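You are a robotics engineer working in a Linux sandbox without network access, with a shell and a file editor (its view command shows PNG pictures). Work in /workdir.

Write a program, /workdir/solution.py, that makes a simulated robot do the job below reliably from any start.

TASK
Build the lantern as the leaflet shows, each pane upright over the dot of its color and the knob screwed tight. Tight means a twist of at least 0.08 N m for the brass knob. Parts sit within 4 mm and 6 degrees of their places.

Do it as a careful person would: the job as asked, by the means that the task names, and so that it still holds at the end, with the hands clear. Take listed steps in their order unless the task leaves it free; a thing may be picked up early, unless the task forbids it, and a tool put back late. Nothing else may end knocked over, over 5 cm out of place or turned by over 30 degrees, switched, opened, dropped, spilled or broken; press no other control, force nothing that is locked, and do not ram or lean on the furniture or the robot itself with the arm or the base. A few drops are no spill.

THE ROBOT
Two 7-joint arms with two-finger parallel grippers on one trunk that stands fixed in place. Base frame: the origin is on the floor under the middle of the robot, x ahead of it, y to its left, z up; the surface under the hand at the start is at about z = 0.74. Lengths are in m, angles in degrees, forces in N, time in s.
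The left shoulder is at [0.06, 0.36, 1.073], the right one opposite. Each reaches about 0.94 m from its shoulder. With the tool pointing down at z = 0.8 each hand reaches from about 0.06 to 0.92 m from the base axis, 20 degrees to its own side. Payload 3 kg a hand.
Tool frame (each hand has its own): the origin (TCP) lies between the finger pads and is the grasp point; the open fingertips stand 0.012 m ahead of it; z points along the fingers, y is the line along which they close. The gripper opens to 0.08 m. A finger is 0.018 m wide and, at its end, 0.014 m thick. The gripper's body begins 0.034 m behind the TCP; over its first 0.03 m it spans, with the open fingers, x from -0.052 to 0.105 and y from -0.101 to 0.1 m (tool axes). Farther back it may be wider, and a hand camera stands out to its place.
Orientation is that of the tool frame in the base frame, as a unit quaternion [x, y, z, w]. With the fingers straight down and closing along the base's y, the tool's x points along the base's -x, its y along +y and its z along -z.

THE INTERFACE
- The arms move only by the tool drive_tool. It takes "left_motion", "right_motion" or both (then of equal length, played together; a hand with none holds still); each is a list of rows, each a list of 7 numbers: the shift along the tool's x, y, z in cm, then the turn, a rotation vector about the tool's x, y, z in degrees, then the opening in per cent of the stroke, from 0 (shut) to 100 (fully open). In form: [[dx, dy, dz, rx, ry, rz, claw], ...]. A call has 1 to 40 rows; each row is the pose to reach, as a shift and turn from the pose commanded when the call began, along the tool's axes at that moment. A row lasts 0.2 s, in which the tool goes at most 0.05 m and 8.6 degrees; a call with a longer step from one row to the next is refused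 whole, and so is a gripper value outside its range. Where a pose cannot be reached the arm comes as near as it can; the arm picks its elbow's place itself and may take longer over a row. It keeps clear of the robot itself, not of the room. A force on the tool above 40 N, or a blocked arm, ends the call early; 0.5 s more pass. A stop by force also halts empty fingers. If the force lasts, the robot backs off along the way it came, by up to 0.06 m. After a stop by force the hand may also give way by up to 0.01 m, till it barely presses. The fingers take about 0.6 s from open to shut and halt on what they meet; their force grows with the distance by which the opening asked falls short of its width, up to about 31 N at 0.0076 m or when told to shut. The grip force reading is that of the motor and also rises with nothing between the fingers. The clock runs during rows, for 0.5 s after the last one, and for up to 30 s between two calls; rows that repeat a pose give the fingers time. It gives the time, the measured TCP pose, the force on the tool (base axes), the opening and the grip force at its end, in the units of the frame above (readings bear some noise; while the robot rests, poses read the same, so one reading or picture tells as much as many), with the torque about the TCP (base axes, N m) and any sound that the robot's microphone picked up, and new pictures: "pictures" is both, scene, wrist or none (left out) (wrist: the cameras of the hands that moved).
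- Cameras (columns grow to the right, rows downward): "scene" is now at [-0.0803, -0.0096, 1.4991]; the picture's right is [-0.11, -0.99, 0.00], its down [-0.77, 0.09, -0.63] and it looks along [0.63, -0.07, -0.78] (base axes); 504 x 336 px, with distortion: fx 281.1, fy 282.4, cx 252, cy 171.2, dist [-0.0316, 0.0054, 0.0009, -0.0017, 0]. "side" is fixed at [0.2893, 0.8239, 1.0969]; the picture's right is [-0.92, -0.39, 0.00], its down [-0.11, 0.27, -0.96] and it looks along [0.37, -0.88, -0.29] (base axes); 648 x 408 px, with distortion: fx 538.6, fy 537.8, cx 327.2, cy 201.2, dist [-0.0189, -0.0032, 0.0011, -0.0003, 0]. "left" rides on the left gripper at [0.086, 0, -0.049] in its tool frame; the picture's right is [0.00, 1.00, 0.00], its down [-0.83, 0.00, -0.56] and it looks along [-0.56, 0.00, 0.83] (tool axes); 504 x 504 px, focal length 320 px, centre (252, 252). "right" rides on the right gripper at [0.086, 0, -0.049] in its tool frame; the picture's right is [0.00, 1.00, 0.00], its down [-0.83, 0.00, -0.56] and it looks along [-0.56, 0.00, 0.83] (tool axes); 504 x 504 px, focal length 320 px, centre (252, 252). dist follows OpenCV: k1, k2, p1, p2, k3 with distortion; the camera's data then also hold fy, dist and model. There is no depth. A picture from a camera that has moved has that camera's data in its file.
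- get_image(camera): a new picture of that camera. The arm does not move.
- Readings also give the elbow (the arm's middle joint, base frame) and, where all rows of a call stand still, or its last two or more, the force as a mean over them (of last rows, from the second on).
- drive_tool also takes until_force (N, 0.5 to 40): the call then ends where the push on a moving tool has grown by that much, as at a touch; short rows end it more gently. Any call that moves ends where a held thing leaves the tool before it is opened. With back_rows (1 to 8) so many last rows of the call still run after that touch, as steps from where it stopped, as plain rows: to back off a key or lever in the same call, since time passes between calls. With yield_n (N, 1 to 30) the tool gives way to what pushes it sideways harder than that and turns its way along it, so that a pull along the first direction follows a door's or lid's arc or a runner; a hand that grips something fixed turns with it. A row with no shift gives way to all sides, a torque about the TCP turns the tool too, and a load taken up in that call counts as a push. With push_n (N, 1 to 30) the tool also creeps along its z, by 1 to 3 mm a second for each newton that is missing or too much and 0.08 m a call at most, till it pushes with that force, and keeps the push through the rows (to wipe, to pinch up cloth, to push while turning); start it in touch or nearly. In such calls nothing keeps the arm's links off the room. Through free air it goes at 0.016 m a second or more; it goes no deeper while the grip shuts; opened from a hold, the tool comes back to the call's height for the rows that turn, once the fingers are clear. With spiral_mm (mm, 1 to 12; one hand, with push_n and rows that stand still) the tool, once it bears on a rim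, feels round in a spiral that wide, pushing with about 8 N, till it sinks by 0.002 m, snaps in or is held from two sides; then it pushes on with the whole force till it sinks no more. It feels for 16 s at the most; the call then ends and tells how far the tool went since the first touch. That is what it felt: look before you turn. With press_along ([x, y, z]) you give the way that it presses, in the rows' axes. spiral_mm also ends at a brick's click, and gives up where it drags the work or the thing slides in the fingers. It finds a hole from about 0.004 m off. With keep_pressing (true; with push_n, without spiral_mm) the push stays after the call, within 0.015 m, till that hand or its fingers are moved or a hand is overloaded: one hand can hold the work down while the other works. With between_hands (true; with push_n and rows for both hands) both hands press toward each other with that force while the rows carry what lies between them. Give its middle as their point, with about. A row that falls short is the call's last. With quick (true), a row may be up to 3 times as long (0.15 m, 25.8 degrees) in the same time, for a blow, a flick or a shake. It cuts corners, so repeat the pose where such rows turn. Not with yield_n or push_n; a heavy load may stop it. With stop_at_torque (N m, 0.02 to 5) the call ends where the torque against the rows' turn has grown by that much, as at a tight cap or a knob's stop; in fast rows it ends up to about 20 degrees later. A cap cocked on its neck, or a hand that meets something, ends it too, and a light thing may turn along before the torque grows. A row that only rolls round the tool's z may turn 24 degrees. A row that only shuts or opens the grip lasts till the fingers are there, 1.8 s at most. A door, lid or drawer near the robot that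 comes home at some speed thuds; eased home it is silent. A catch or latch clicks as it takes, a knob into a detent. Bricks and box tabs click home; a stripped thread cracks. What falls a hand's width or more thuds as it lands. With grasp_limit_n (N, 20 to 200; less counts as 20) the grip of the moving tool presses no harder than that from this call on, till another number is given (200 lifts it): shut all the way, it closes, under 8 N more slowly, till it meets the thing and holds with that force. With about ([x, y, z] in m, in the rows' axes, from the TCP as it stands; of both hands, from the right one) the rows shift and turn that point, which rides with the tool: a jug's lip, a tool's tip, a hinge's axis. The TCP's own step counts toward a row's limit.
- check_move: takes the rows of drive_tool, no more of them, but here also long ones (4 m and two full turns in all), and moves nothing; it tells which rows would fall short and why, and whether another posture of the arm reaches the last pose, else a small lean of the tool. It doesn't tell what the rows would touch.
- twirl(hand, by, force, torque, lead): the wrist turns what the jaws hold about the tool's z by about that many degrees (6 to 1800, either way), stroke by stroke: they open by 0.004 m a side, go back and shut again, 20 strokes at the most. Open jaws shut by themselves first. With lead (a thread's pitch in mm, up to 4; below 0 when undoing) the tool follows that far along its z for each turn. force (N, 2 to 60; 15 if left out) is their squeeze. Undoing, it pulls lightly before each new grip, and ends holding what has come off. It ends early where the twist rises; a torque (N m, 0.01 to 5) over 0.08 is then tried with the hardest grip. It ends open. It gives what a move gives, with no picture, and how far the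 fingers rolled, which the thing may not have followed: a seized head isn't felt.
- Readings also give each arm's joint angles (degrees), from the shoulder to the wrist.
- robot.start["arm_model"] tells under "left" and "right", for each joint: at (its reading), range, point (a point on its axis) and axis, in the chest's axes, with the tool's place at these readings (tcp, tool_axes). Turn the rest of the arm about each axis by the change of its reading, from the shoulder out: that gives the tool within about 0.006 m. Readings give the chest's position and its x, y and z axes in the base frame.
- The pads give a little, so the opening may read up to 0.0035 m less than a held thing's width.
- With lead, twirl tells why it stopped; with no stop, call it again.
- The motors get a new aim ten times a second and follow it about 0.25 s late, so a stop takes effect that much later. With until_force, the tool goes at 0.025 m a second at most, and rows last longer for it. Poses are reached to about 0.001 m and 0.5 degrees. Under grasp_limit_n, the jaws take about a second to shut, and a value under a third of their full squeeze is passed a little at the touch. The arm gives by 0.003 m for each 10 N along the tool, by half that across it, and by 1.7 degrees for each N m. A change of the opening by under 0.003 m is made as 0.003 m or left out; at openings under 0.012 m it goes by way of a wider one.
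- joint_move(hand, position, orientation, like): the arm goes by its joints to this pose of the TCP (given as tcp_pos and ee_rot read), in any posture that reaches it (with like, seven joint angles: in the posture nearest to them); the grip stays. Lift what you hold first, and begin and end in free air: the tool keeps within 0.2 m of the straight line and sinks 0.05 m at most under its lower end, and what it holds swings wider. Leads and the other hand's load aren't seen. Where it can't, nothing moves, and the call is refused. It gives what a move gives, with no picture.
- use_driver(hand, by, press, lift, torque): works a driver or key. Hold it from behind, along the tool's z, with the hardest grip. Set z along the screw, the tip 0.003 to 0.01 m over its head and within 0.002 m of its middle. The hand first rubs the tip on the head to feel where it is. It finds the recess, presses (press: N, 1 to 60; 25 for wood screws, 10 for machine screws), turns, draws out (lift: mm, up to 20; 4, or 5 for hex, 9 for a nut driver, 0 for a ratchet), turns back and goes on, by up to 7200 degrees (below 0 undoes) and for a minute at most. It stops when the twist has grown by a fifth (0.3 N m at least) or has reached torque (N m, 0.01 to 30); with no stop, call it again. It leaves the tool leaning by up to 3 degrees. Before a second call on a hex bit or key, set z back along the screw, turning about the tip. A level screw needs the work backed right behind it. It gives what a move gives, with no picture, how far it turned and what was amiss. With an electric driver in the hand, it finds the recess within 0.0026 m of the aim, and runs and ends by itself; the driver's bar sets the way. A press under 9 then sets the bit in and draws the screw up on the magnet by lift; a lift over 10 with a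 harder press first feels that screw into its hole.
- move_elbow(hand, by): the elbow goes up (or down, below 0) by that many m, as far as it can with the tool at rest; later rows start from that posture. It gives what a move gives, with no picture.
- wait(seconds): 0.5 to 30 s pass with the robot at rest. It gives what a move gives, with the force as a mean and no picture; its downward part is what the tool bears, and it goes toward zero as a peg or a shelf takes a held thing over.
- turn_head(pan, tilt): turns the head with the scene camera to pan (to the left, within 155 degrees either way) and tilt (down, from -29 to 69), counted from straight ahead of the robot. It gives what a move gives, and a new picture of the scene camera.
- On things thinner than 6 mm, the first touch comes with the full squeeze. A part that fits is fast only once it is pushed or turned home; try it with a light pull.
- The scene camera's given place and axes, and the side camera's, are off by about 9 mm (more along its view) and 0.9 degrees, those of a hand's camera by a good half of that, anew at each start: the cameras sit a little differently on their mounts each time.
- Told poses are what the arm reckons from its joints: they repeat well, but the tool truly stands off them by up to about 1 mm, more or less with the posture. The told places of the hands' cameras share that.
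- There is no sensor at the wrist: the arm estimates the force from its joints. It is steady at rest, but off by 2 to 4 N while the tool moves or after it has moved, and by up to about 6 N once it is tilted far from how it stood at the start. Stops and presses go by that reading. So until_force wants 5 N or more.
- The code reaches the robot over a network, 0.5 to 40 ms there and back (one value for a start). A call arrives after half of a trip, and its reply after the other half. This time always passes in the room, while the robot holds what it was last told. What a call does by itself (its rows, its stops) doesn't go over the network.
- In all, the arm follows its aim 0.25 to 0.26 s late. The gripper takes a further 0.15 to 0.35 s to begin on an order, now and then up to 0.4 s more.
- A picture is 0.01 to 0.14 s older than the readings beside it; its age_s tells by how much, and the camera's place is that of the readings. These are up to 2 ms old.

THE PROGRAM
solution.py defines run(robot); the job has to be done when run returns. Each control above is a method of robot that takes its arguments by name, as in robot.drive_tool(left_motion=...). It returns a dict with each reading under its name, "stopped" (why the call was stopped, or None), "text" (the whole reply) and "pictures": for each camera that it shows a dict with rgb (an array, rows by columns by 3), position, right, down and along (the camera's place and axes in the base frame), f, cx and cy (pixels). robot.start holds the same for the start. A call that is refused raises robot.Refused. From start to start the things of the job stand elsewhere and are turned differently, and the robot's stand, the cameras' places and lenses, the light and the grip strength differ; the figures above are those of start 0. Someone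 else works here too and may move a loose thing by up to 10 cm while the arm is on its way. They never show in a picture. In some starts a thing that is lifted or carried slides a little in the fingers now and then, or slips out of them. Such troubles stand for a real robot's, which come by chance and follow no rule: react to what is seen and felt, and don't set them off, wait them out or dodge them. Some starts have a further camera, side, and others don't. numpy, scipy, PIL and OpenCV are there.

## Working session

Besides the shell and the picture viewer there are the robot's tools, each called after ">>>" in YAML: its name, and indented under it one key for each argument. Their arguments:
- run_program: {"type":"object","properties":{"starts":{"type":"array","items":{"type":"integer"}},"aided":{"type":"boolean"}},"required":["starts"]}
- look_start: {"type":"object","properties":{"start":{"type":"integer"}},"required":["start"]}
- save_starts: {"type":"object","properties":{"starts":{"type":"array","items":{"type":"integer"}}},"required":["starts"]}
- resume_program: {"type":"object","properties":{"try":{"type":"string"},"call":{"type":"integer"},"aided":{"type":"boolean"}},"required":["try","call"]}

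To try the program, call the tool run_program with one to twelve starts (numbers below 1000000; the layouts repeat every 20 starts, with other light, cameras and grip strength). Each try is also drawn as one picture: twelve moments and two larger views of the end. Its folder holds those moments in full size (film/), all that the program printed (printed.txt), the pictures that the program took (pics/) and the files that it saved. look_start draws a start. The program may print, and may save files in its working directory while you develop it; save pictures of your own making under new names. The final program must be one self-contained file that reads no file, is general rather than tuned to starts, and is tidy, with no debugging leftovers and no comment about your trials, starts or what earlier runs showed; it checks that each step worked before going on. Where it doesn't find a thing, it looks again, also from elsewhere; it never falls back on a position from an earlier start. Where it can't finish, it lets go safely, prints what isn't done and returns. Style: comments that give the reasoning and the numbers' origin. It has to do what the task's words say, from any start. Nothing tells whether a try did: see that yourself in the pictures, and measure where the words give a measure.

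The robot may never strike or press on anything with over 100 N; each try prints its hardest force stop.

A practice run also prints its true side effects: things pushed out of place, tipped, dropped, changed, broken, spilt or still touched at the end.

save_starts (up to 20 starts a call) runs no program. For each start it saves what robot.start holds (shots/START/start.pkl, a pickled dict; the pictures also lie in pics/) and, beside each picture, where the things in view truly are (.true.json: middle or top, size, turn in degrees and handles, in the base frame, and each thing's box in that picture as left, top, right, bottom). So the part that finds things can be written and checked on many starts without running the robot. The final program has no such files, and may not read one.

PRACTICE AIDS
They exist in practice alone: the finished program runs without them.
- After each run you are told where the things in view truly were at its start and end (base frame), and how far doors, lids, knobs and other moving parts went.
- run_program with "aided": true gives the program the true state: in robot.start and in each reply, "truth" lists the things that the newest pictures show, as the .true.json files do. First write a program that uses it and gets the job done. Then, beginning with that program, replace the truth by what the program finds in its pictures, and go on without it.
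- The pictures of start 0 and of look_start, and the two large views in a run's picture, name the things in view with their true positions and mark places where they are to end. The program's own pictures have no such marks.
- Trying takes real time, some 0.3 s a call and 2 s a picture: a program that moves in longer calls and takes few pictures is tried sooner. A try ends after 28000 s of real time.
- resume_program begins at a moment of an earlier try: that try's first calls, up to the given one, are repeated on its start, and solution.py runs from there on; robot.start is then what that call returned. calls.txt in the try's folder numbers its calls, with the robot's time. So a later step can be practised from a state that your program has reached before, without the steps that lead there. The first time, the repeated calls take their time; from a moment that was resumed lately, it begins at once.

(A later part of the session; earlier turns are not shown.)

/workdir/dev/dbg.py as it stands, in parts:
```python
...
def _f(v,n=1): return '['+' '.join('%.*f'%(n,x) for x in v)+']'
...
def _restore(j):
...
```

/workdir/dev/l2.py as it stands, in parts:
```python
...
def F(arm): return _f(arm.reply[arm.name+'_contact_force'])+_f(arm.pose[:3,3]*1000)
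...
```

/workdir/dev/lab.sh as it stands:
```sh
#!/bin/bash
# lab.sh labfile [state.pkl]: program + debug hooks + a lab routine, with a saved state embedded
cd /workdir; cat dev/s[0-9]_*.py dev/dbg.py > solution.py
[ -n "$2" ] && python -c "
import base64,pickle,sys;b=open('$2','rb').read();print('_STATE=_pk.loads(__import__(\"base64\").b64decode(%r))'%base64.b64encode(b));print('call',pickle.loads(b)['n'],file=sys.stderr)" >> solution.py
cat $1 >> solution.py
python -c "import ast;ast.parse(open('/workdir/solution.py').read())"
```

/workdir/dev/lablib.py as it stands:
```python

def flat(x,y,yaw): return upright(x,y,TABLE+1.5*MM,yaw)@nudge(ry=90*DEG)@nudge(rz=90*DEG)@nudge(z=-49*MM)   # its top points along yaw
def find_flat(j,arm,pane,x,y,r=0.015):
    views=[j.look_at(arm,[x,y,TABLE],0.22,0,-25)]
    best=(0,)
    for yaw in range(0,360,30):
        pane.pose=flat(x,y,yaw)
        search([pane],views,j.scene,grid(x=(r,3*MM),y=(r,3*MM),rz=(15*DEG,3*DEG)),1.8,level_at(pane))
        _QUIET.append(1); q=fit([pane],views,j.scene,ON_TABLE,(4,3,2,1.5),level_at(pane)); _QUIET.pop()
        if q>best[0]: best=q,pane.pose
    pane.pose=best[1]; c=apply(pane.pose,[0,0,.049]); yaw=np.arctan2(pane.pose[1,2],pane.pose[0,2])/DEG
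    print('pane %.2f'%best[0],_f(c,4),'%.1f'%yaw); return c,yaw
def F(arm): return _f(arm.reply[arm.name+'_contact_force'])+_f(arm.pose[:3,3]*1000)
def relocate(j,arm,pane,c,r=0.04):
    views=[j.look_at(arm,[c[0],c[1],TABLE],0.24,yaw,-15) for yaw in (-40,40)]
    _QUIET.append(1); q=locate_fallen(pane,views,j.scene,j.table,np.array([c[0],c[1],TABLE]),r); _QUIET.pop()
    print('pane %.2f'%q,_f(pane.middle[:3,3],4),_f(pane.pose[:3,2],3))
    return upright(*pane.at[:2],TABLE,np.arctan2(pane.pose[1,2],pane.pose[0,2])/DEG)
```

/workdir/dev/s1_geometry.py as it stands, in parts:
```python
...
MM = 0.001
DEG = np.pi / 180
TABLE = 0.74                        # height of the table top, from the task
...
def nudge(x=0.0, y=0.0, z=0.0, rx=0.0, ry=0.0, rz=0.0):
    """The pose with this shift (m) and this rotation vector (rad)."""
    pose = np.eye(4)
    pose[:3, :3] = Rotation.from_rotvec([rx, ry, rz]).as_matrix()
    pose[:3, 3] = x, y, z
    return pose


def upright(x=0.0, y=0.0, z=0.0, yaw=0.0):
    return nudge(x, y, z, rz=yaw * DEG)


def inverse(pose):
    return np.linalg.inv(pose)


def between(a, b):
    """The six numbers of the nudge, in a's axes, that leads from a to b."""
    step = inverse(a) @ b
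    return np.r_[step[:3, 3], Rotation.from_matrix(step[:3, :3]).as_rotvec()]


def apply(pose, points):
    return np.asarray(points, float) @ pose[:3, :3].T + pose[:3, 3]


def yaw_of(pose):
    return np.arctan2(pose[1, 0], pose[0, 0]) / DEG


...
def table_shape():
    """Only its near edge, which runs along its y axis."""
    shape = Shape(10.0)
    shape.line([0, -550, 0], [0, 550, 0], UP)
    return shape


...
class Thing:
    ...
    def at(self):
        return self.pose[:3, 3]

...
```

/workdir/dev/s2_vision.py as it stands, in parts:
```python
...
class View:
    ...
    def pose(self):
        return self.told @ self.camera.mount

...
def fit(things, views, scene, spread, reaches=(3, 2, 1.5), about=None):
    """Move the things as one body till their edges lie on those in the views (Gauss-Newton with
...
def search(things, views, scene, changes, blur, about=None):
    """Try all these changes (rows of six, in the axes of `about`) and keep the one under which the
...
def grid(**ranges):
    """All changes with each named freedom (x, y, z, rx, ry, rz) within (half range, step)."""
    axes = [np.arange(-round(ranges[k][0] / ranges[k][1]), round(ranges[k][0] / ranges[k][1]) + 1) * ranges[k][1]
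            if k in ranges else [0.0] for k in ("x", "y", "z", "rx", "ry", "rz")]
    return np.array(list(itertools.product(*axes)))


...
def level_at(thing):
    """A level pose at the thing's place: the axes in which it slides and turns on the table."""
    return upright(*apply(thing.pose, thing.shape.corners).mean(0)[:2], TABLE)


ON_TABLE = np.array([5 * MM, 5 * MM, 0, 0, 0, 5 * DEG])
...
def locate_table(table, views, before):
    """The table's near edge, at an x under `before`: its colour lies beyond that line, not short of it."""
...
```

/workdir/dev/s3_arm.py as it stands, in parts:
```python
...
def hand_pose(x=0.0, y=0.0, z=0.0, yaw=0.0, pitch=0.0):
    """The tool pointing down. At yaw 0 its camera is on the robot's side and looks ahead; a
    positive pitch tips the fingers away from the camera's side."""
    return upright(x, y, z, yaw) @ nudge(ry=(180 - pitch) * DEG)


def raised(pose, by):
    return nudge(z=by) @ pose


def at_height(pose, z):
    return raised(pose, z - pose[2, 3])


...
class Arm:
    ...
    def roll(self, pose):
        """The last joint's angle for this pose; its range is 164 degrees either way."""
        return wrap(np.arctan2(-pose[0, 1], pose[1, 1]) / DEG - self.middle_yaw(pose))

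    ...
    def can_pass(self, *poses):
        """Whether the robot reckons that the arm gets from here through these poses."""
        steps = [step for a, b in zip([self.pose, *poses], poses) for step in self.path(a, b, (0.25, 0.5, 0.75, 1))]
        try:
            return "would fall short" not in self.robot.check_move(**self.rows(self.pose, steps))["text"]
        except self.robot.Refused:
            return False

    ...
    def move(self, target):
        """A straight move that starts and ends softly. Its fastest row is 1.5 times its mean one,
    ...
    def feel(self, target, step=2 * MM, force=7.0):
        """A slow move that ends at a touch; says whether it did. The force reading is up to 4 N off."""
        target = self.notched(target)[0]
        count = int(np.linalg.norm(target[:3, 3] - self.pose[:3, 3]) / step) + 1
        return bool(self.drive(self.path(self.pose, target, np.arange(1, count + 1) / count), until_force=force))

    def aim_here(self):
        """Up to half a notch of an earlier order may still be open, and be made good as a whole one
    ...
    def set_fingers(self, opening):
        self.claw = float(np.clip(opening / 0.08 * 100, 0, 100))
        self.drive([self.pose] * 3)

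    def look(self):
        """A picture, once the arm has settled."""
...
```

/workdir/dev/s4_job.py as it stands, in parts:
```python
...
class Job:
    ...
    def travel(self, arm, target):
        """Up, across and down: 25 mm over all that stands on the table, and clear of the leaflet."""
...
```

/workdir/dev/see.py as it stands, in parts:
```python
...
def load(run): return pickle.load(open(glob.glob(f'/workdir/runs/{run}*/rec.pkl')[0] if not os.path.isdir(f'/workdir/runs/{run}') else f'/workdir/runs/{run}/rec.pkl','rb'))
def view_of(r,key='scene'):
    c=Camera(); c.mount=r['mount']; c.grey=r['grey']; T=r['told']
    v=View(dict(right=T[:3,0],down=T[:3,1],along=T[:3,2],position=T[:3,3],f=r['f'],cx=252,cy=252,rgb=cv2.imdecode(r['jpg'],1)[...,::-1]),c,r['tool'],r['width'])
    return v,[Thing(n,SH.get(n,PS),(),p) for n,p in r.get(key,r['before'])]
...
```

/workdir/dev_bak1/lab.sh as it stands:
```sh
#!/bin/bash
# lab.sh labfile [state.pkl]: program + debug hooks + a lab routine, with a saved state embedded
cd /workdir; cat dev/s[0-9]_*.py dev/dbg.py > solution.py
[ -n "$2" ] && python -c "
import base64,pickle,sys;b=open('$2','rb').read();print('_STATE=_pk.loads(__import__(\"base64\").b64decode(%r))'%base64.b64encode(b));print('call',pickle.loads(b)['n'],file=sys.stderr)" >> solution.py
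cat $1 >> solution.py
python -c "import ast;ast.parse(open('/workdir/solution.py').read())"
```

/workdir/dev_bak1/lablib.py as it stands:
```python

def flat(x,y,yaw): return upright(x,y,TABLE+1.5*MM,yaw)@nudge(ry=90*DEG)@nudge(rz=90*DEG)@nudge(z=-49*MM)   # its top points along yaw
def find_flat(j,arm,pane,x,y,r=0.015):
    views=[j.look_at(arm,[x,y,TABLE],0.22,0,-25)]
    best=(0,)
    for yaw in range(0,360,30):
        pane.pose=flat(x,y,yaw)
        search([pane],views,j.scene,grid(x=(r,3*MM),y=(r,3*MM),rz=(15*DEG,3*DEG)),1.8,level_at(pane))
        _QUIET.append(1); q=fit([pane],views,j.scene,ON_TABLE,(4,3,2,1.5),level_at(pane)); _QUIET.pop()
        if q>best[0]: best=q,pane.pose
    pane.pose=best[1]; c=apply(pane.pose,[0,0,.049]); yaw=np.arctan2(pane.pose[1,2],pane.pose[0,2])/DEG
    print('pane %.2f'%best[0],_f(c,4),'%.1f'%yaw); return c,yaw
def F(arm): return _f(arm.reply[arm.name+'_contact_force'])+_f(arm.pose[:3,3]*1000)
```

View /tmp/a.png

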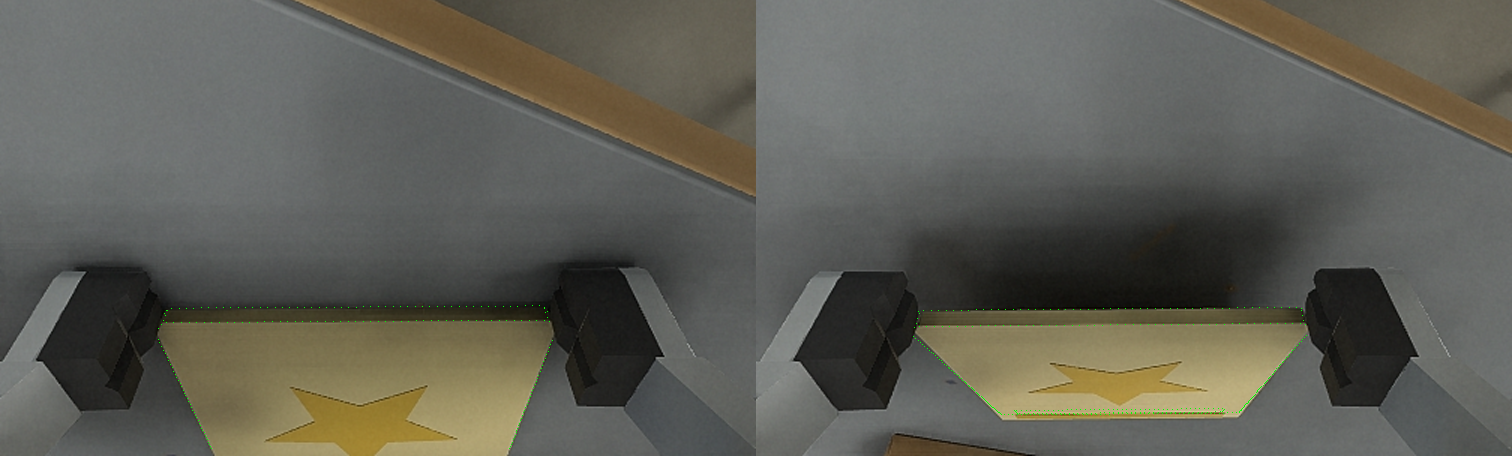

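```bash
cd /workdir; cat > /tmp/l.py <<'E'
def _LAB(robot):
    j=Job(robot); _restore(j); arm=j.right; j.table=Thing('table',table_shape(),pose=upright(.409,0,TABLE))
    pane=[p for p in j.panes if p not in j.scene][0]
    def rel(): return inverse(arm.pose)@pane.pose
    def show(tag,q):
        c=apply(rel(),np.array([[38.5,0,0],[-38.5,0,0]])*MM)*1000
        print(' ',tag,'%.2f'%q,_f(c[0]),_f(c[1]),'droop %.1f'%(np.arcsin(rel()[2,2])/DEG),'w',arm.width,arm.reply['right_gripper_force'])
    def see(tag):
        v=arm.look(); search([pane],[v],j.scene,grid(x=(.009,.001),y=(.009,.001),rz=(4*DEG,DEG)),1.3,level_at(pane))
        show(tag,fit([pane],[v],j.scene,ON_TABLE,about=level_at(pane)))
        return upright(*pane.at[:2],TABLE,np.arctan2(pane.pose[1,2],pane.pose[0,2])/DEG)
    def held(tag,H):
        v=arm.look(); pane.pose=arm.pose@H; search([pane],[v],j.scene,grid(rx=(30*DEG,DEG),y=(.003,.001),z=(.002,.001)),1.3); show(tag,fit([pane],[v],j.scene,[.001,.001,.001,.03,.01,.01]))
    L=upright(*pane.at[:2],TABLE,np.arctan2(pane.pose[1,2],pane.pose[0,2])/DEG)
    for back,closes in ((7,(74,)),(7,(76.5,70)),(7,(60,))):
        print(back,closes)
        arm.set_fingers(.08); j.travel(arm,L@hand_pose(-back*MM,0,0.019))
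        for k in range(3):
            L=see('hover'); T=L@hand_pose(-back*MM,0,0.018)
            if k and np.abs(between(T,arm.pose)[:2]).max()<.0005: break
            arm.move(T)
        arm.aim_here(); arm.feel(raised(arm.pose,-0.009),1*MM,7); print('  touch',F(arm))
        see('down')
        for c in closes: arm.set_fingers(c*MM); L=see('shut')
        H=rel(); S=arm.pose
        arm.move(raised(arm.pose,.03)); held('up',H)
        if arm.width>.077:
            arm.move(raised(arm.pose,.1)); held('high',H); arm.move(arm.pose@nudge(ry=-45*DEG)); held('pitch',H); robot.wait(seconds=20); held('later',H)
            arm.move(raised(S,.13)); arm.move(raised(S,.002)); arm.set_fingers(.08); arm.move(raised(arm.pose,.02))
        pane.pose=S@H
E
cat dev/lablib.py /tmp/l.py > dev/l2.py; dev/lab.sh dev/l2.py runs/033_start13/state_b.pkl
```

```text
call 119
```

>>> resume_program:
  try: "033_start13"
  call: 119

```text
start 13: the program ran to its end; ended at 238 s after 68 calls; force stops 0; side effects: none; picture: runs/035_start13/film.png
truly, at the start (base frame, m): lantern base middle [0.688, -0.024, 0.752], turned 1.0 degrees; brass cup middle [0.7, 0.108, 0.75], turned 12.0 degrees; battery tea light middle [0.468, -0.454, 0.763], turned 94.0 degrees; grooved post middle [0.751, 0.351, 0.807], turned -120.0 degrees; grooved post middle [0.726, 0.307, 0.807], turned 150.0 degrees; grooved post middle [0.701, 0.264, 0.807], turned -120.0 degrees; grooved post middle [0.676, 0.221, 0.807], turned 150.0 degrees; red heart pane middle [0.705, -0.218, 0.794], turned -88.0 degrees; yellow star pane middle [0.625, -0.22, 0.794], turned -88.0 degrees; green fir pane middle [0.745, -0.217, 0.794], turned -88.0 degrees; blue flower pane middle [0.665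, -0.219, 0.794], turned -88.0 degrees; top frame middle [0.519, 0.313, 0.749], turned 131.0 degrees; copper roof middle [0.597, -0.411, 0.771], turned 125.0 degrees; brass knob middle [0.527, -0.027, 0.755], turned -152.0 degrees; post block middle [0.713, 0.286, 0.75], turned -120.0 degrees; pane block middle [0.685, -0.219, 0.749], turned -88.0 degrees
truly, at the end (base frame, m): lantern base middle [0.688, -0.024, 0.752], turned 1.0 degrees; brass cup middle [0.7, 0.108, 0.75], turned 12.0 degrees; battery tea light middle [0.468, -0.454, 0.763], turned 94.0 degrees; grooved post middle [0.751, 0.351, 0.807], turned -120.0 degrees; grooved post middle [0.726, 0.307, 0.807], turned 150.0 degrees; grooved post middle [0.701, 0.264, 0.807], turned -120.0 degrees; grooved post middle [0.676, 0.221, 0.807], turned 150.0 degrees; red heart pane middle [0.705, -0.218, 0.794], turned -88.0 degrees; yellow star pane middle [0.531, -0.218, 0.741], turned -67.0 degrees; green fir pane middle [0.745, -0.217, 0.794], turned -88.0 degrees; blue flower pane middle [0.665, -0.219, 0.794], turned -88.0 degrees; top frame middle [0.519, 0.313, 0.749], turned 131.0 degrees; copper roof middle [0.597, -0.411, 0.771], turned 125.0 degrees; brass knob middle [0.527, -0.027, 0.755], turned -152.0 degrees; pane block middle [0.685, -0.219, 0.749], turned -88.0 degrees
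7 (74,)
  hover 0.79 [-7.8 38.4 16.9] [-7.8 -38.6 17.5] droop 0.1 w 0.08 0.0
  hover 0.85 [-6.1 38.6 16.1] [-6.3 -38.4 16.7] droop 0.1 w 0.08 0.2
  hover 0.94 [-6.6 37.9 15.8] [-6.4 -39.1 16.4] droop 0.1 w 0.08 0.0
  touch [0.3 0.0 1.0][460.1 -254.4 754.8]
  down 0.88 [-7.4 39.1 13.2] [-7.3 -37.9 13.8] droop 0.1 w 0.08 0.1
  shut 0.88 [-16.1 39.0 13.3] [-12.7 -37.9 13.9] droop 0.1 w 0.074 0.1
  up 0.20 [-14.0 39.1 10.5] [-10.7 -37.8 11.0] droop -22.9 w 0.074 0.0
7 (76.5, 70)
  hover 0.90 [-7.1 38.9 17.0] [-6.3 -38.1 17.7] droop -0.0 w 0.08 0.0
  hover 0.86 [-6.6 39.1 16.1] [-6.6 -37.9 16.8] droop -0.0 w 0.08 0.1
  hover 0.89 [-6.6 39.2 16.1] [-6.6 -37.8 16.8] droop -0.0 w 0.08 0.0
  touch [0.6 -0.4 1.9][465.2 -250.5 752.6]
  down 0.84 [-7.9 38.2 10.8] [-8.1 -38.8 11.4] droop 0.0 w 0.08 0.1
  shut 0.96 [-8.0 38.5 10.6] [-7.9 -38.5 11.2] droop 0.0 w 0.0778 4.2
  shut 0.91 [-12.2 43.6 10.7] [-9.0 -33.4 11.3] droop 0.0 w 0.0708 0.0
  up 0.23 [-10.2 43.3 7.5] [-6.9 -33.7 8.1] droop -30.0 w 0.0708 0.0
7 (60,)
  hover 0.85 [-7.0 38.0 17.2] [-7.2 -39.0 17.9] droop -0.0 w 0.0798 0.1
  hover 0.90 [-7.3 38.2 16.1] [-7.3 -38.7 16.8] droop -0.0 w 0.0798 0.0
  touch [0.2 -0.2 1.6][465.7 -243.8 752.2]
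  down 0.85 [-7.5 38.2 10.4] [-7.5 -38.8 11.1] droop -0.0 w 0.0798 0.3
  shut 0.63 [-18.0 38.9 10.4] [-18.1 -38.1 11.1] droop -0.0 w 0.0598 0.1
  up 0.28 [-19.0 39.0 7.3] [-19.2 -38.0 8.1] droop 13.1 w 0.0598 0.0
#10 DROP None 216.8s after grip at [0.465 -0.251 0.752] w 0.0678
```

```bash
cd /workdir; python - <<'E'
__name__='x'; exec(open('/workdir/dev/see.py').read())
for s in range(1,9):
    r=load('026_start%d'%s); 
    V=[view_of(r[i],'before')[0] for i in (0,1,2,7)]
    for v,i in zip(V,(0,1,2,7)): v.camera.mount=[x for x in r if x['h']==r[i]['h']][-1]['mount']
    base=[p for n,p in r[12]['before'] if n=='base'][0]
    t=Thing('table',table_shape()); q=locate_table(t,V,base[0,3]); print(s,'%.2f'%q,t.at[0].round(3),'%.1f'%yaw_of(t.pose),'base',base[:2,3]*1000)
E
cat > /tmp/l.py <<'E'
def _LAB(robot):
    j=Job(robot); _restore(j); arm=j.right; arm.set_fingers(.08); j.travel(arm,hand_pose(.45,-.2,.95))
    for xe,t in ((.26,32),(.31,45),(.36,45),(.41,45)):
        for phi in (-45,-22,0,22,45):
            out=''
            for y in np.arange(-.6,.41,.1):
              c=''
              for s in (1,-1):
                H=upright(xe-.021,y,TABLE+.0015,phi)@nudge(ry=-t*DEG)@nudge(0.037,0,0.002)@hand_pose(yaw=90*s)
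                B=H@nudge(z=-.03)
                c+='+-'[s<0] if abs(arm.roll(H))<170 and arm.can_pass(at_height(B,.9),B,H,raised(H,.05),at_height(H,.9)) else ' '
              out+='|'+c
            print(xe,t,'%3d'%phi,out)
E
cat dev/lablib.py /tmp/l.py > dev/l2.py; dev/lab.sh dev/l2.py runs/033_start13/state_b.pkl
```

```text
1 0.97 0.361 -0.1 base [634.36  12.39]
2 0.00 0.224 1.9 base [457.63  -9.64]
3 0.88 0.36 -0.0 base [562.64  62.93]
4 0.99 0.261 -0.0 base [510.84 -13.45]
5 0.84 0.362 0.1 base [ 655.34 -132.11]
6 0.91 0.309 0.2 base [544.01  17.91]
7 0.99 0.36 0.0 base [ 667.77 -109.15]
8 0.87 0.26 -0.1 base [541.7  100.51]call 119
```

>>> resume_program:
  try: "033_start13"
  call: 119

```text
start 13: the program ran to its end; ended at 184 s after 411 calls; force stops 0; side effects: none; picture: runs/036_start13/film.png
truly, at the start (base frame, m): lantern base middle [0.688, -0.024, 0.752], turned 1.0 degrees; brass cup middle [0.7, 0.108, 0.75], turned 12.0 degrees; battery tea light middle [0.468, -0.454, 0.763], turned 94.0 degrees; grooved post middle [0.751, 0.351, 0.807], turned -120.0 degrees; grooved post middle [0.726, 0.307, 0.807], turned 150.0 degrees; grooved post middle [0.701, 0.264, 0.807], turned -120.0 degrees; grooved post middle [0.676, 0.221, 0.807], turned 150.0 degrees; red heart pane middle [0.705, -0.218, 0.794], turned -88.0 degrees; yellow star pane middle [0.625, -0.22, 0.794], turned -88.0 degrees; green fir pane middle [0.745, -0.217, 0.794], turned -88.0 degrees; blue flower pane middle [0.665, -0.219, 0.794], turned -88.0 degrees; top frame middle [0.519, 0.313, 0.749], turned 131.0 degrees; copper roof middle [0.597, -0.411, 0.771], turned 125.0 degrees; brass knob middle [0.527, -0.027, 0.755], turned -152.0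 degrees; post block middle [0.713, 0.286, 0.75], turned -120.0 degrees; pane block middle [0.685, -0.219, 0.749], turned -88.0 degrees
truly, at the end (base frame, m): lantern base middle [0.688, -0.024, 0.752], turned 1.0 degrees; brass cup middle [0.7, 0.108, 0.75], turned 12.0 degrees; battery tea light middle [0.468, -0.454, 0.763], turned 94.0 degrees; grooved post middle [0.751, 0.351, 0.807], turned -120.0 degrees; grooved post middle [0.726, 0.307, 0.807], turned 150.0 degrees; grooved post middle [0.701, 0.264, 0.807], turned -120.0 degrees; grooved post middle [0.676, 0.221, 0.807], turned 150.0 degrees; red heart pane middle [0.705, -0.218, 0.794], turned -88.0 degrees; yellow star pane middle [0.511, -0.229, 0.741], turned -64.0 degrees; green fir pane middle [0.745, -0.217, 0.794], turned -88.0 degrees; blue flower pane middle [0.665, -0.219, 0.794], turned -88.0 degrees; top frame middle [0.519, 0.313, 0.749], turned 131.0 degrees; copper roof middle [0.597, -0.411, 0.771], turned 125.0 degrees; brass knob middle [0.527, -0.027, 0.755], turned -152.0 degrees; pane block middle [0.685, -0.219, 0.749], turned -88.0 degrees
0.26 32 -45 |  |  |  |  |  |+ |+ |+ |  |  |  
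0.26 32 -22 |  |  |  |  |  |+ |+ |+ |  |  |  
0.26 32   0 |  |  |  |  |  |+ |+ |+ |  |  |  
0.26 32  22 | -|  |  |  |  |+-|+ |+ |+ |  |  
0.26 32  45 | -|  |  |  |  |+-|+-|+-|+-|  |  
0.31 45 -45 |  |  |  |  |+ |+ |+ |+ |  |  |  
0.31 45 -22 |  |  |  |  |  |+ |+ |+ |  |  |  
0.31 45   0 |  |  |  |  |  |+ |+ |+ |  |  |  
0.31 45  22 | -|  |  |  |  |+-|+-|+ |+ |  |  
0.31 45  45 | -| -|  |  |  |  |+-|+-|+-|+-|  
0.36 45 -45 |  |  |  |  |+-|+ |+ |+ |+ |  |  
0.36 45 -22 |+-|  |  |  |+ |+ |+ |+ |  |  |  
0.36 45   0 |+-|  |  |  |+-|+ |+ |+ |+ |  |  
0.36 45  22 |+-|  |  |  |  |+-|+-|+ |+ |+ |+ 
0.36 45  45 | -| -|  |  | -|  |+-|+-|+-|+-|+ 
0.41 45 -45 |+-|+-|+ |+ |+-|+ |+ |+ |+ |+ |  
0.41 45 -22 |+-|  |+ |+-|+ |+ |+ |+ |+ |+ |  
0.41 45   0 |+-|+-|  |  |+-|+ |+ |+ |+ |+ |+ 
0.41 45  22 |+-|+-|+-| -|  |+-|+-|+-|+ |+ |+ 
0.41 45  45 |+-|+-|+-|+-|+-|+-|+-|+-|+-|+-|+-
```

```bash
cd /workdir; python - <<'E'
import glob,re,collections
D=collections.defaultdict(list)
for f in glob.glob('runs/02[67]*/log.txt'):
    L=open(f).read().split('\n')
    for a,b in zip(L,L[1:]):
        m=re.search(r'track (.*) (True|False) colour ([\d.]+)',b)
        if m:
            q=float(re.search(r' \d+ ([\d.]+) \[',a).group(1)); D[m.group(1),m.group(2)].append((q,float(m.group(3))))
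for k in sorted(D):
    v=D[k]
    print(k,len(v),'lowq',sorted(v)[:3],'lowc',sorted(v,key=lambda t:t[1])[:3]) if k[1]=='True' else print(k,v)
# post-release fits
R=collections.defaultdict(list)
import numpy as np
for f in glob.glob('runs/02[67]*/log.txt'):
    L=open(f).read().split('\n')
    for a,b in zip(L,L[1:]):
        if ' PUT' in b:
            m=re.search(r'fit (.*) 1 ([\d.]+) \[(.*)\]\[(.*)\]',a); R[m.group(1).split()[-1]].append([float(m.group(2))]+[float(x) for x in (m.group(3)+' '+m.group(4)).split()])
np.set_printoptions(suppress=True,precision=2,linewidth=170)
for k,v in R.items(): v=np.array(v); print(k,len(v),'min',v.min(0),'max',v.max(0))
H=collections.defaultdict(list)
for f in glob.glob('runs/02[67]*/log.txt'):
    n=None
    for l in open(f):
        if 'TAKE' in l: n=re.search(r'TAKE (.*) (left|right)',l).group(1).split()[-1]
        m=re.search(r'hold ([\d.]+)',l)
        if m: H[n].append(float(m.group(1)))
print({k:sorted(v)[:3] for k,v in H.items()})
E
```

```text
('base', 'True') 1076 lowq [(0.57, 0.78), (0.64, 0.78), (0.64, 0.8)] lowc [(0.83, 0.32), (0.88, 0.45), (0.86, 0.48)]
('cup', 'False') [(0.08, 0.0), (0.02, 0.0)]
('cup', 'True') 42 lowq [(0.65, 0.69), (0.77, 0.64), (0.8, 0.66)] lowc [(0.88, 0.45), (0.96, 0.51), (0.9, 0.54)]
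('knob', 'False') [(0.0, 0.0), (0.26, 0.82), (0.0, 0.0)]
('knob', 'True') 31 lowq [(0.3, 0.89), (0.33, 0.82), (0.51, 0.97)] lowc [(0.33, 0.82), (0.94, 0.82), (0.94, 0.83)]
('pane block', 'True') 132 lowq [(0.86, 0.63), (0.87, 0.78), (0.88, 0.67)] lowc [(0.96, 0.27), (0.98, 0.29), (0.97, 0.31)]
('post block', 'True') 161 lowq [(0.64, 0.91), (0.68, 0.88), (0.69, 0.86)] lowc [(0.96, 0.65), (0.91, 0.71), (0.79, 0.75)]
('roof', 'False') [(0.06, 0.2)]
('roof', 'True') 31 lowq [(0.77, 0.84), (0.83, 0.89), (0.84, 0.8)] lowc [(0.91, 0.78), (0.93, 0.79), (0.86, 0.8)]
('tea light', 'False') [(0.09, 0.05)]
('tea light', 'True') 39 lowq [(0.93, 0.99), (0.97, 0.99), (0.98, 0.98)] lowc [(1.0, 0.98), (0.98, 0.98), (0.98, 0.98)]
('top frame', 'True') 32 lowq [(0.7, 1.0), (0.75, 1.0), (0.75, 1.0)] lowc [(0.91, 0.65), (0.81, 0.66), (0.76, 0.78)]
cup 19 min [ 0.77 -0.5  -0.2   0.   -0.4  -0.14 -0.03] max [0.98 0.4  0.6  0.8  0.2  0.15 0.02]
light 19 min [ 0.94 -0.3  -0.5   0.2  -0.15 -0.05 -0.03] max [1.   0.6  0.7  1.   0.16 0.19 0.03]
post 69 min [ 0.81 -0.2  -0.5  -0.3  -0.33 -0.23 -0.27] max [0.97 0.2  0.2  0.7  0.2  0.19 0.5 ]
pane 65 min [ 0.51 -0.   -0.2   0.   -0.25 -0.02 -0.35] max [ 1.   -0.    0.1   0.1   0.28  0.02  0.32]
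frame 15 min [ 0.81 -0.2  -0.2  -0.4  -0.05 -0.03 -0.1 ] max [0.94 0.6  0.4  0.5  0.45 0.51 0.21]
roof 14 min [ 0.83 -0.2  -0.2  -0.2  -0.35 -0.25 -0.25] max [0.97 0.3  0.5  0.4  0.45 0.16 0.12]
knob 14 min [ 0.17 -0.6  -0.7  -0.6  -0.29 -0.71 -0.02] max [0.7  0.3  0.7  0.5  0.65 0.23 0.02]
{'cup': [0.67, 0.83, 0.83], 'light': [0.83, 0.83, 0.85], 'post': [0.76, 0.77, 0.79], 'pane': [0.75, 0.75, 0.75], 'frame': [0.47, 0.61, 0.65], 'roof': [0.63, 0.64, 0.65], 'knob': [0.51, 0.52, 0.52]}
```

```bash
cd /workdir; ls -la dev; wc -l dev/*.py; cat dev/build.sh dev/lab.sh; cat dev/s1_geometry.py
```

```text
total 164
drwxr-xr-x 2 agent agent  4096 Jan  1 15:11 .
drwxr-xr-x 8 agent agent  4096 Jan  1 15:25 ..
-rwxr-xr-x 1 agent agent   219 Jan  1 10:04 build.sh
-rw-r--r-- 1 agent agent  6604 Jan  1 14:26 dbg.py
-rw-r--r-- 1 agent agent  1151 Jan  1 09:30 e1.py
-rw-r--r-- 1 agent agent   938 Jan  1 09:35 e2.py
-rw-r--r-- 1 agent agent   690 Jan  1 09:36 e3.py
-rw-r--r-- 1 agent agent  2533 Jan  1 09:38 e4.py
-rw-r--r-- 1 agent agent  1543 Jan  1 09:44 e5.py
-rw-r--r-- 1 agent agent   837 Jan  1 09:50 e6.py
-rw-r--r-- 1 agent agent  2076 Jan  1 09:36 exlib.py
-rw-r--r-- 1 agent agent  1360 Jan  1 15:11 ik.py
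-rw-r--r-- 1 agent agent   585 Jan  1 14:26 l1.py
-rw-r--r-- 1 agent agent  1843 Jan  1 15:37 l2.py
-rwxr-xr-x 1 agent agent   487 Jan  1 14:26 lab.sh
-rw-r--r-- 1 agent agent  1179 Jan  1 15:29 lablib.py
-rw-r--r-- 1 agent agent  4084 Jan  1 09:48 meas.py
-rw-r--r-- 1 agent agent   588 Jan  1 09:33 mont.py
-rw-r--r-- 1 agent agent  2501 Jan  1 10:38 refine.py
-rw-r--r-- 1 agent agent 11369 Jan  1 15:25 s1_geometry.py
-rw-r--r-- 1 agent agent 26080 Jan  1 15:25 s2_vision.py
-rw-r--r-- 1 agent agent  9644 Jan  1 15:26 s3_arm.py
-rw-r--r-- 1 agent agent 20219 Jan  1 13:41 s4_job.py
-rw-r--r-- 1 agent agent  2953 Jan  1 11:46 see.py
-rw-r--r-- 1 agent agent   856 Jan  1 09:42 showrec.py
-rw-r--r-- 1 agent agent  1838 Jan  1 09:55 tools.py
    91 dev/dbg.py
    23 dev/e1.py
    17 dev/e2.py
    14 dev/e3.py
    54 dev/e4.py
    29 dev/e5.py
    18 dev/e6.py
    36 dev/exlib.py
    23 dev/ik.py
    11 dev/l1.py
    31 dev/l2.py
    18 dev/lablib.py
    78 dev/meas.py
    11 dev/mont.py
    43 dev/refine.py
   285 dev/s1_geometry.py
   460 dev/s2_vision.py
   187 dev/s3_arm.py
   388 dev/s4_job.py
    39 dev/see.py
    15 dev/showrec.py
    31 dev/tools.py
  1902 total
#!/bin/bash
# build.sh [final]
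cd /workdir; cat dev/s[0-9]_*.py > solution.py
[ "$1" = final ] || cat dev/dbg.py >> solution.py
python -c "import ast;ast.parse(open('/workdir/solution.py').read())" && wc -l solution.py
#!/bin/bash
# lab.sh labfile [state.pkl]: program + debug hooks + a lab routine, with a saved state embedded
cd /workdir; cat dev/s[0-9]_*.py dev/dbg.py > solution.py
[ -n "$2" ] && python -c "
import base64,pickle,sys;b=open('$2','rb').read();print('_STATE=_pk.loads(__import__(\"base64\").b64decode(%r))'%base64.b64encode(b));print('call',pickle.loads(b)['n'],file=sys.stderr)" >> solution.py
cat $1 >> solution.py
python -c "import ast;ast.parse(open('/workdir/solution.py').read())"
import itertools

import cv2
import numpy as np
from scipy.optimize import least_squares
from scipy.spatial import ConvexHull
from scipy.spatial.transform import Rotation

MM = 0.001
DEG = np.pi / 180
TABLE = 0.74                        # height of the table top, from the task


# ----------------------------------------------------------------------------------------------
# Poses are 4 x 4 matrices; a yaw is in degrees about the vertical.
# ----------------------------------------------------------------------------------------------

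def nudge(x=0.0, y=0.0, z=0.0, rx=0.0, ry=0.0, rz=0.0):
    """The pose with this shift (m) and this rotation vector (rad)."""
    pose = np.eye(4)
    pose[:3, :3] = Rotation.from_rotvec([rx, ry, rz]).as_matrix()
    pose[:3, 3] = x, y, z
    return pose


def upright(x=0.0, y=0.0, z=0.0, yaw=0.0):
    return nudge(x, y, z, rz=yaw * DEG)


def inverse(pose):
    return np.linalg.inv(pose)


def between(a, b):
    """The six numbers of the nudge, in a's axes, that leads from a to b."""
    step = inverse(a) @ b
    return np.r_[step[:3, 3], Rotation.from_matrix(step[:3, :3]).as_rotvec()]


def apply(pose, points):
    return np.asarray(points, float) @ pose[:3, :3].T + pose[:3, 3]


def yaw_of(pose):
    return np.arctan2(pose[1, 0], pose[0, 0]) / DEG


def tilt_of(pose):
    """The angle (degrees) between the pose's z axis and straight up."""
    return np.arccos(np.clip(pose[2, 2], -1, 1)) / DEG


def wrap(angle, period=360.0):
    return (angle + period / 2) % period - period / 2


def unit(v):
    return v / (np.linalg.norm(v, axis=-1, keepdims=True) + 1e-12)


# ----------------------------------------------------------------------------------------------
# Models of the parts. Sizes are in mm, measured from calibrated close-ups; the origin of each
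# lies in the middle of its underside.
# ----------------------------------------------------------------------------------------------

UP = np.array([0.0, 0.0, 1.0])


def square(z, hx, hy=None, x=0.0, y=0.0):
    hy = hx if hy is None else hy
    return np.array([[x + hx, y - hy, z], [x + hx, y + hy, z], [x - hx, y + hy, z], [x - hx, y - hy, z]])


def bevelled(hx, hy, height, bevel):
    """The rings of a box with all its edges bevelled."""
    def ring(z, inset):
        corners = square(z, hx - inset, hy - inset)
        return np.array([corner + unit(corners[(i + k) % 4] - corner) * bevel for i, corner in enumerate(corners) for k in (-1, 1)])

    return ring(0, bevel), ring(bevel, 0), ring(height - bevel, 0), ring(height, bevel)


def circle(z, r, x=0.0, y=0.0, n=36):
    a = np.arange(n) * 2 * np.pi / n
    return np.stack([x + r * np.cos(a), y + r * np.sin(a), np.full(n, z)], 1)


class Shape:
    """What a camera can see of a part: points along its edges, points on its skin, and the convex
    solids that hide whatever lies behind them."""

    def __init__(self, spacing):
        self.spacing = spacing
        self.edges = np.zeros((0, 14))      # point, direction, the two faces' normals, is a crease, weight
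        self.skin = np.zeros((0, 6))        # point, normal
        self.solids = []                    # planes (normal, offset) of each convex solid
        self.corners = np.zeros((0, 3))

    @property
    def middle(self):
        return (self.corners.min(0) + self.corners.max(0)) / 2

    @property
    def points(self):
        return np.vstack([self.edges[::2, :3], self.skin[:, :3], self.corners])

    def line(self, a, b, normal, other=None, crease=True, arc=False):
        """The points of a straight edge share their error, so a long edge must not outvote the
        short ones at its ends: each weighs about the same. An arc is a small piece of a ring."""
        a, b = np.asarray(a, float), np.asarray(b, float)
        if np.linalg.norm(b - a) < 2.5 and not arc:
            return
        n = max(1 if arc else 3, int(np.linalg.norm(b - a) / self.spacing))
        points = (a + (b - a) * ((np.arange(n) + 0.5) / n)[:, None]) * MM
        rest = np.r_[unit(b - a), normal, normal if other is None else other, crease, (1.0 if arc else 3.0 * n ** 0.33) / n]
        self.edges = np.vstack([self.edges, np.hstack([points, np.tile(rest, (n, 1))])])

    def mark(self, ring, normal=UP):
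        """A closed outline on a face: a hole's rim or a painted dot."""
        for a, b in zip(ring, np.roll(ring, -1, 0)):
            self.line(a, b, normal, arc=len(ring) > 4)

    def solid(self, *rings):
        points = np.vstack(rings) * MM
        self.solids.append(np.unique(ConvexHull(points).equations.round(6), axis=0))
        self.corners = np.vstack([self.corners, points])

    def patch(self, quad, normal):
        a, b, c, d = quad
        steps = [(np.arange(n) + 0.5) / n for n in
                 (max(1, int(np.linalg.norm(p - a) / (3 * self.spacing))) for p in (b, d))]
        points = [(a + (b - a) * s) * (1 - t) + (d + (c - d) * s) * t for s in steps[0] for t in steps[1]]
        self.skin = np.vstack([self.skin, np.hstack([np.array(points) * MM, np.tile(normal, (len(points), 1))])])

    def loft(self, *rings, top=True, sharp=True):
        """A convex solid through these level rings, from the bottom up. Rounded sides, and edges
        that are not sharp, show truly only where they turn away from the camera."""
        self.solid(*rings)
        n = len(rings[0])
        sides = [unit(np.cross(np.roll(lo, -1, 0) - lo, hi - lo)) for lo, hi in zip(rings, rings[1:])]
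        faces = [np.tile(-UP, (n, 1))] + sides + [np.tile(UP, (n, 1))]
        for k, ring in enumerate(rings):
            for i in range(n):
                j = (i + 1) % n
                if faces[k][i] @ faces[k + 1][i] < 0.999:
                    self.line(ring[i], ring[j], faces[k][i], faces[k + 1][i], sharp, arc=n > 8)
                if k < len(sides):
                    self.line(ring[i], rings[k + 1][i], sides[k][i - 1], sides[k][i], crease=n == 4)
                    self.patch([ring[i], ring[j], rings[k + 1][j], rings[k + 1][i]], sides[k][i])
        if top:
            self.patch(rings[-1][::n // 4], UP)
        return self


SOCKET = 46.0           # the posts' sockets, from the base's middle along each of its axes
DOT = 59.5              # the coloured dots, likewise
BASE_TOP, POST_TOP, PANE_TOP, FRAME_TOP = 24.0, 125.0, 98.0, 18.0
SIDES = np.array([[1, 0], [0, 1], [-1, 0], [0, -1]])


def base_shape():
    shape = Shape(3.0).loft(*bevelled(68, 68, BASE_TOP, 1.0), sharp=False)
    shape.mark(circle(BASE_TOP, 23.4))
    for x, y in SIDES:
        shape.mark(square(BASE_TOP, 9.1, x=SOCKET * (x - y), y=SOCKET * (x + y)))
        shape.mark(circle(BASE_TOP + 0.4, 5.5, DOT * x, DOT * y, n=16))
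    return shape


def frame_shape():
    shape = Shape(3.0)
    outer, inner = square(0, 64), square(0, 33)
    lid = FRAME_TOP * UP
    for i, out in enumerate(np.c_[SIDES, np.zeros(4)]):
        j, before = (i + 1) % 4, np.cross(out, UP)
        rail = np.array([outer[i], outer[j], inner[j], inner[i]])
        shape.solid(rail, rail + lid)
        shape.patch(rail + lid, UP)
        shape.line(outer[i], outer[i] + lid, out, before)
        for ring, normal in ((outer, out), (inner, -out)):
            shape.line(ring[i], ring[j], normal, -UP)
            shape.line(ring[i] + lid, ring[j] + lid, normal, UP)
    return shape


def post_shape():
    """Chamfered at both ends; grooves 4 wide and 5 deep run down its +x and +y faces."""
    shape = Shape(2.0).loft(square(0, 7), square(3, 9), square(122, 9), square(POST_TOP, 7))
    for out, across in ((np.eye(3)[0], np.eye(3)[1]), (np.eye(3)[1], np.eye(3)[0])):
        floor = 4 * out + POST_TOP * UP
        shape.line(floor - 2 * across, floor + 2 * across, UP)
        for lip in (2 * across, -2 * across):
            shape.line(9 * out + lip + 3 * UP, 9 * out + lip + 122 * UP, out)
            shape.line(floor + lip, floor + lip + 3 * out, UP)
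    return shape


def pane_shape():
    """It spans its x axis. The two lower corners are clipped, and a printed bar marks the top."""
    shape = Shape(1.5).loft(square(0, 38.5, 1.5), square(4, 41, 1.5), square(PANE_TOP, 41, 1.5))
    for face in (1, -1):
        shape.mark(square(1.6 * face, 35, 3, y=92.2)[:, [0, 2, 1]], [0, face, 0])
    return shape


def roof_shape():
    """A chamfered spigot that drops into the frame, the pyramid, the chimney and the stud."""
    shape = Shape(2.5).loft(square(8, 50), square(10, 50), square(33, 18), top=False)
    shape.loft(square(33, 15), square(52.5, 15))
    shape.solid(square(0, 30), square(8, 32.5))
    return shape.loft(circle(52.5, 2.9, n=16), circle(61, 2.9, n=16), circle(62, 2.1, n=16), top=False, sharp=False)


def cup_shape():
    """The rim is chamfered inside. Only what lies under that chamfer hides anything."""
    shape = Shape(2.0).loft(circle(0, 21.6), circle(1.4, 23), circle(19, 23), sharp=False)
    shape.edges = shape.edges[shape.edges[:, 2] < 18.5 * MM]
    shape.mark(circle(20, 23.1))
    shape.mark(circle(20, 21))
    throat = circle(18, 20)
    for a, b in zip(throat, np.roll(throat, -1, 0)):
        shape.line(a, b, -unit((a + b) * [1, 1, 0]), arc=True)
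    shape.solids = []
    shape.solid(circle(0, 21.6), circle(1.4, 23), circle(17.5, 23))
    return shape


def light_shape():
    shape = Shape(2.0).loft(circle(0, 17.5), circle(1.5, 19), circle(26.2, 19), circle(27.2, 18), sharp=False)
    shape.solid(circle(27.2, 2, n=8), circle(34, 4.5, n=8), circle(46, 1, n=8))
    return shape


def knob_shape():
    """A neck, a fluted head and a smooth dome."""
    shape = Shape(2.0).loft(circle(0, 9.8), circle(12, 6.6), top=False, sharp=False)
    shape.loft(circle(12, 10.1), circle(15.1, 13.2), circle(25.1, 13.2), circle(28, 10.8), circle(30, 7.5), circle(31.3, 3.8), sharp=False)
    shape.edges[np.abs(shape.edges[:, 2] - 25.1 * MM) < 0.01 * MM, 12] = 1
    return shape


def block_shape(hx, hy, height):
    return Shape(3.0).loft(*bevelled(hx, hy, height, 1.0), sharp=False)


def leaflet_shape():
    """A board of 420 x 300 that leans back by 30 degrees; its origin lies under its front edge."""
    foot, head = square(3, 2, 210, x=1), square(264, 2, 210, x=152)
    shape, normal = Shape(6.0), np.array([-np.cos(30 * DEG), 0, 0.5])
    face = np.array([foot[2], foot[3], head[3], head[2]])
    shape.solid(foot, head, square(0, 2, 210, x=193))
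    shape.mark(face, normal)
    shape.patch(face, normal)
    return shape


def table_shape():
    """Only its near edge, which runs along its y axis."""
    shape = Shape(10.0)
    shape.line([0, -550, 0], [0, 550, 0], UP)
    return shape


def finger_shape(width):
    """Both fingers in the tool's axes, a millimetre too large, so that their outline is never
    taken for an edge of a part."""
    shape, gap = Shape(3.0), width / MM / 2 + 0.3
    for side in (1, -1):
        shape.solid(square(13, 10, 7.6, y=side * (gap + 7.6)), square(-45, 13, 17, y=side * (gap + 17)))
    return shape


class Thing:
    def __init__(self, name, shape, colours=(), pose=None):
        self.name, self.shape, self.colours = name, shape, colours
        self.pose = upright(z=TABLE) if pose is None else pose

    @property
    def at(self):
        return self.pose[:3, 3]

    @property
    def middle(self):
        """Its pose, with the origin moved to its middle."""
        return self.pose @ nudge(*self.shape.middle)
```

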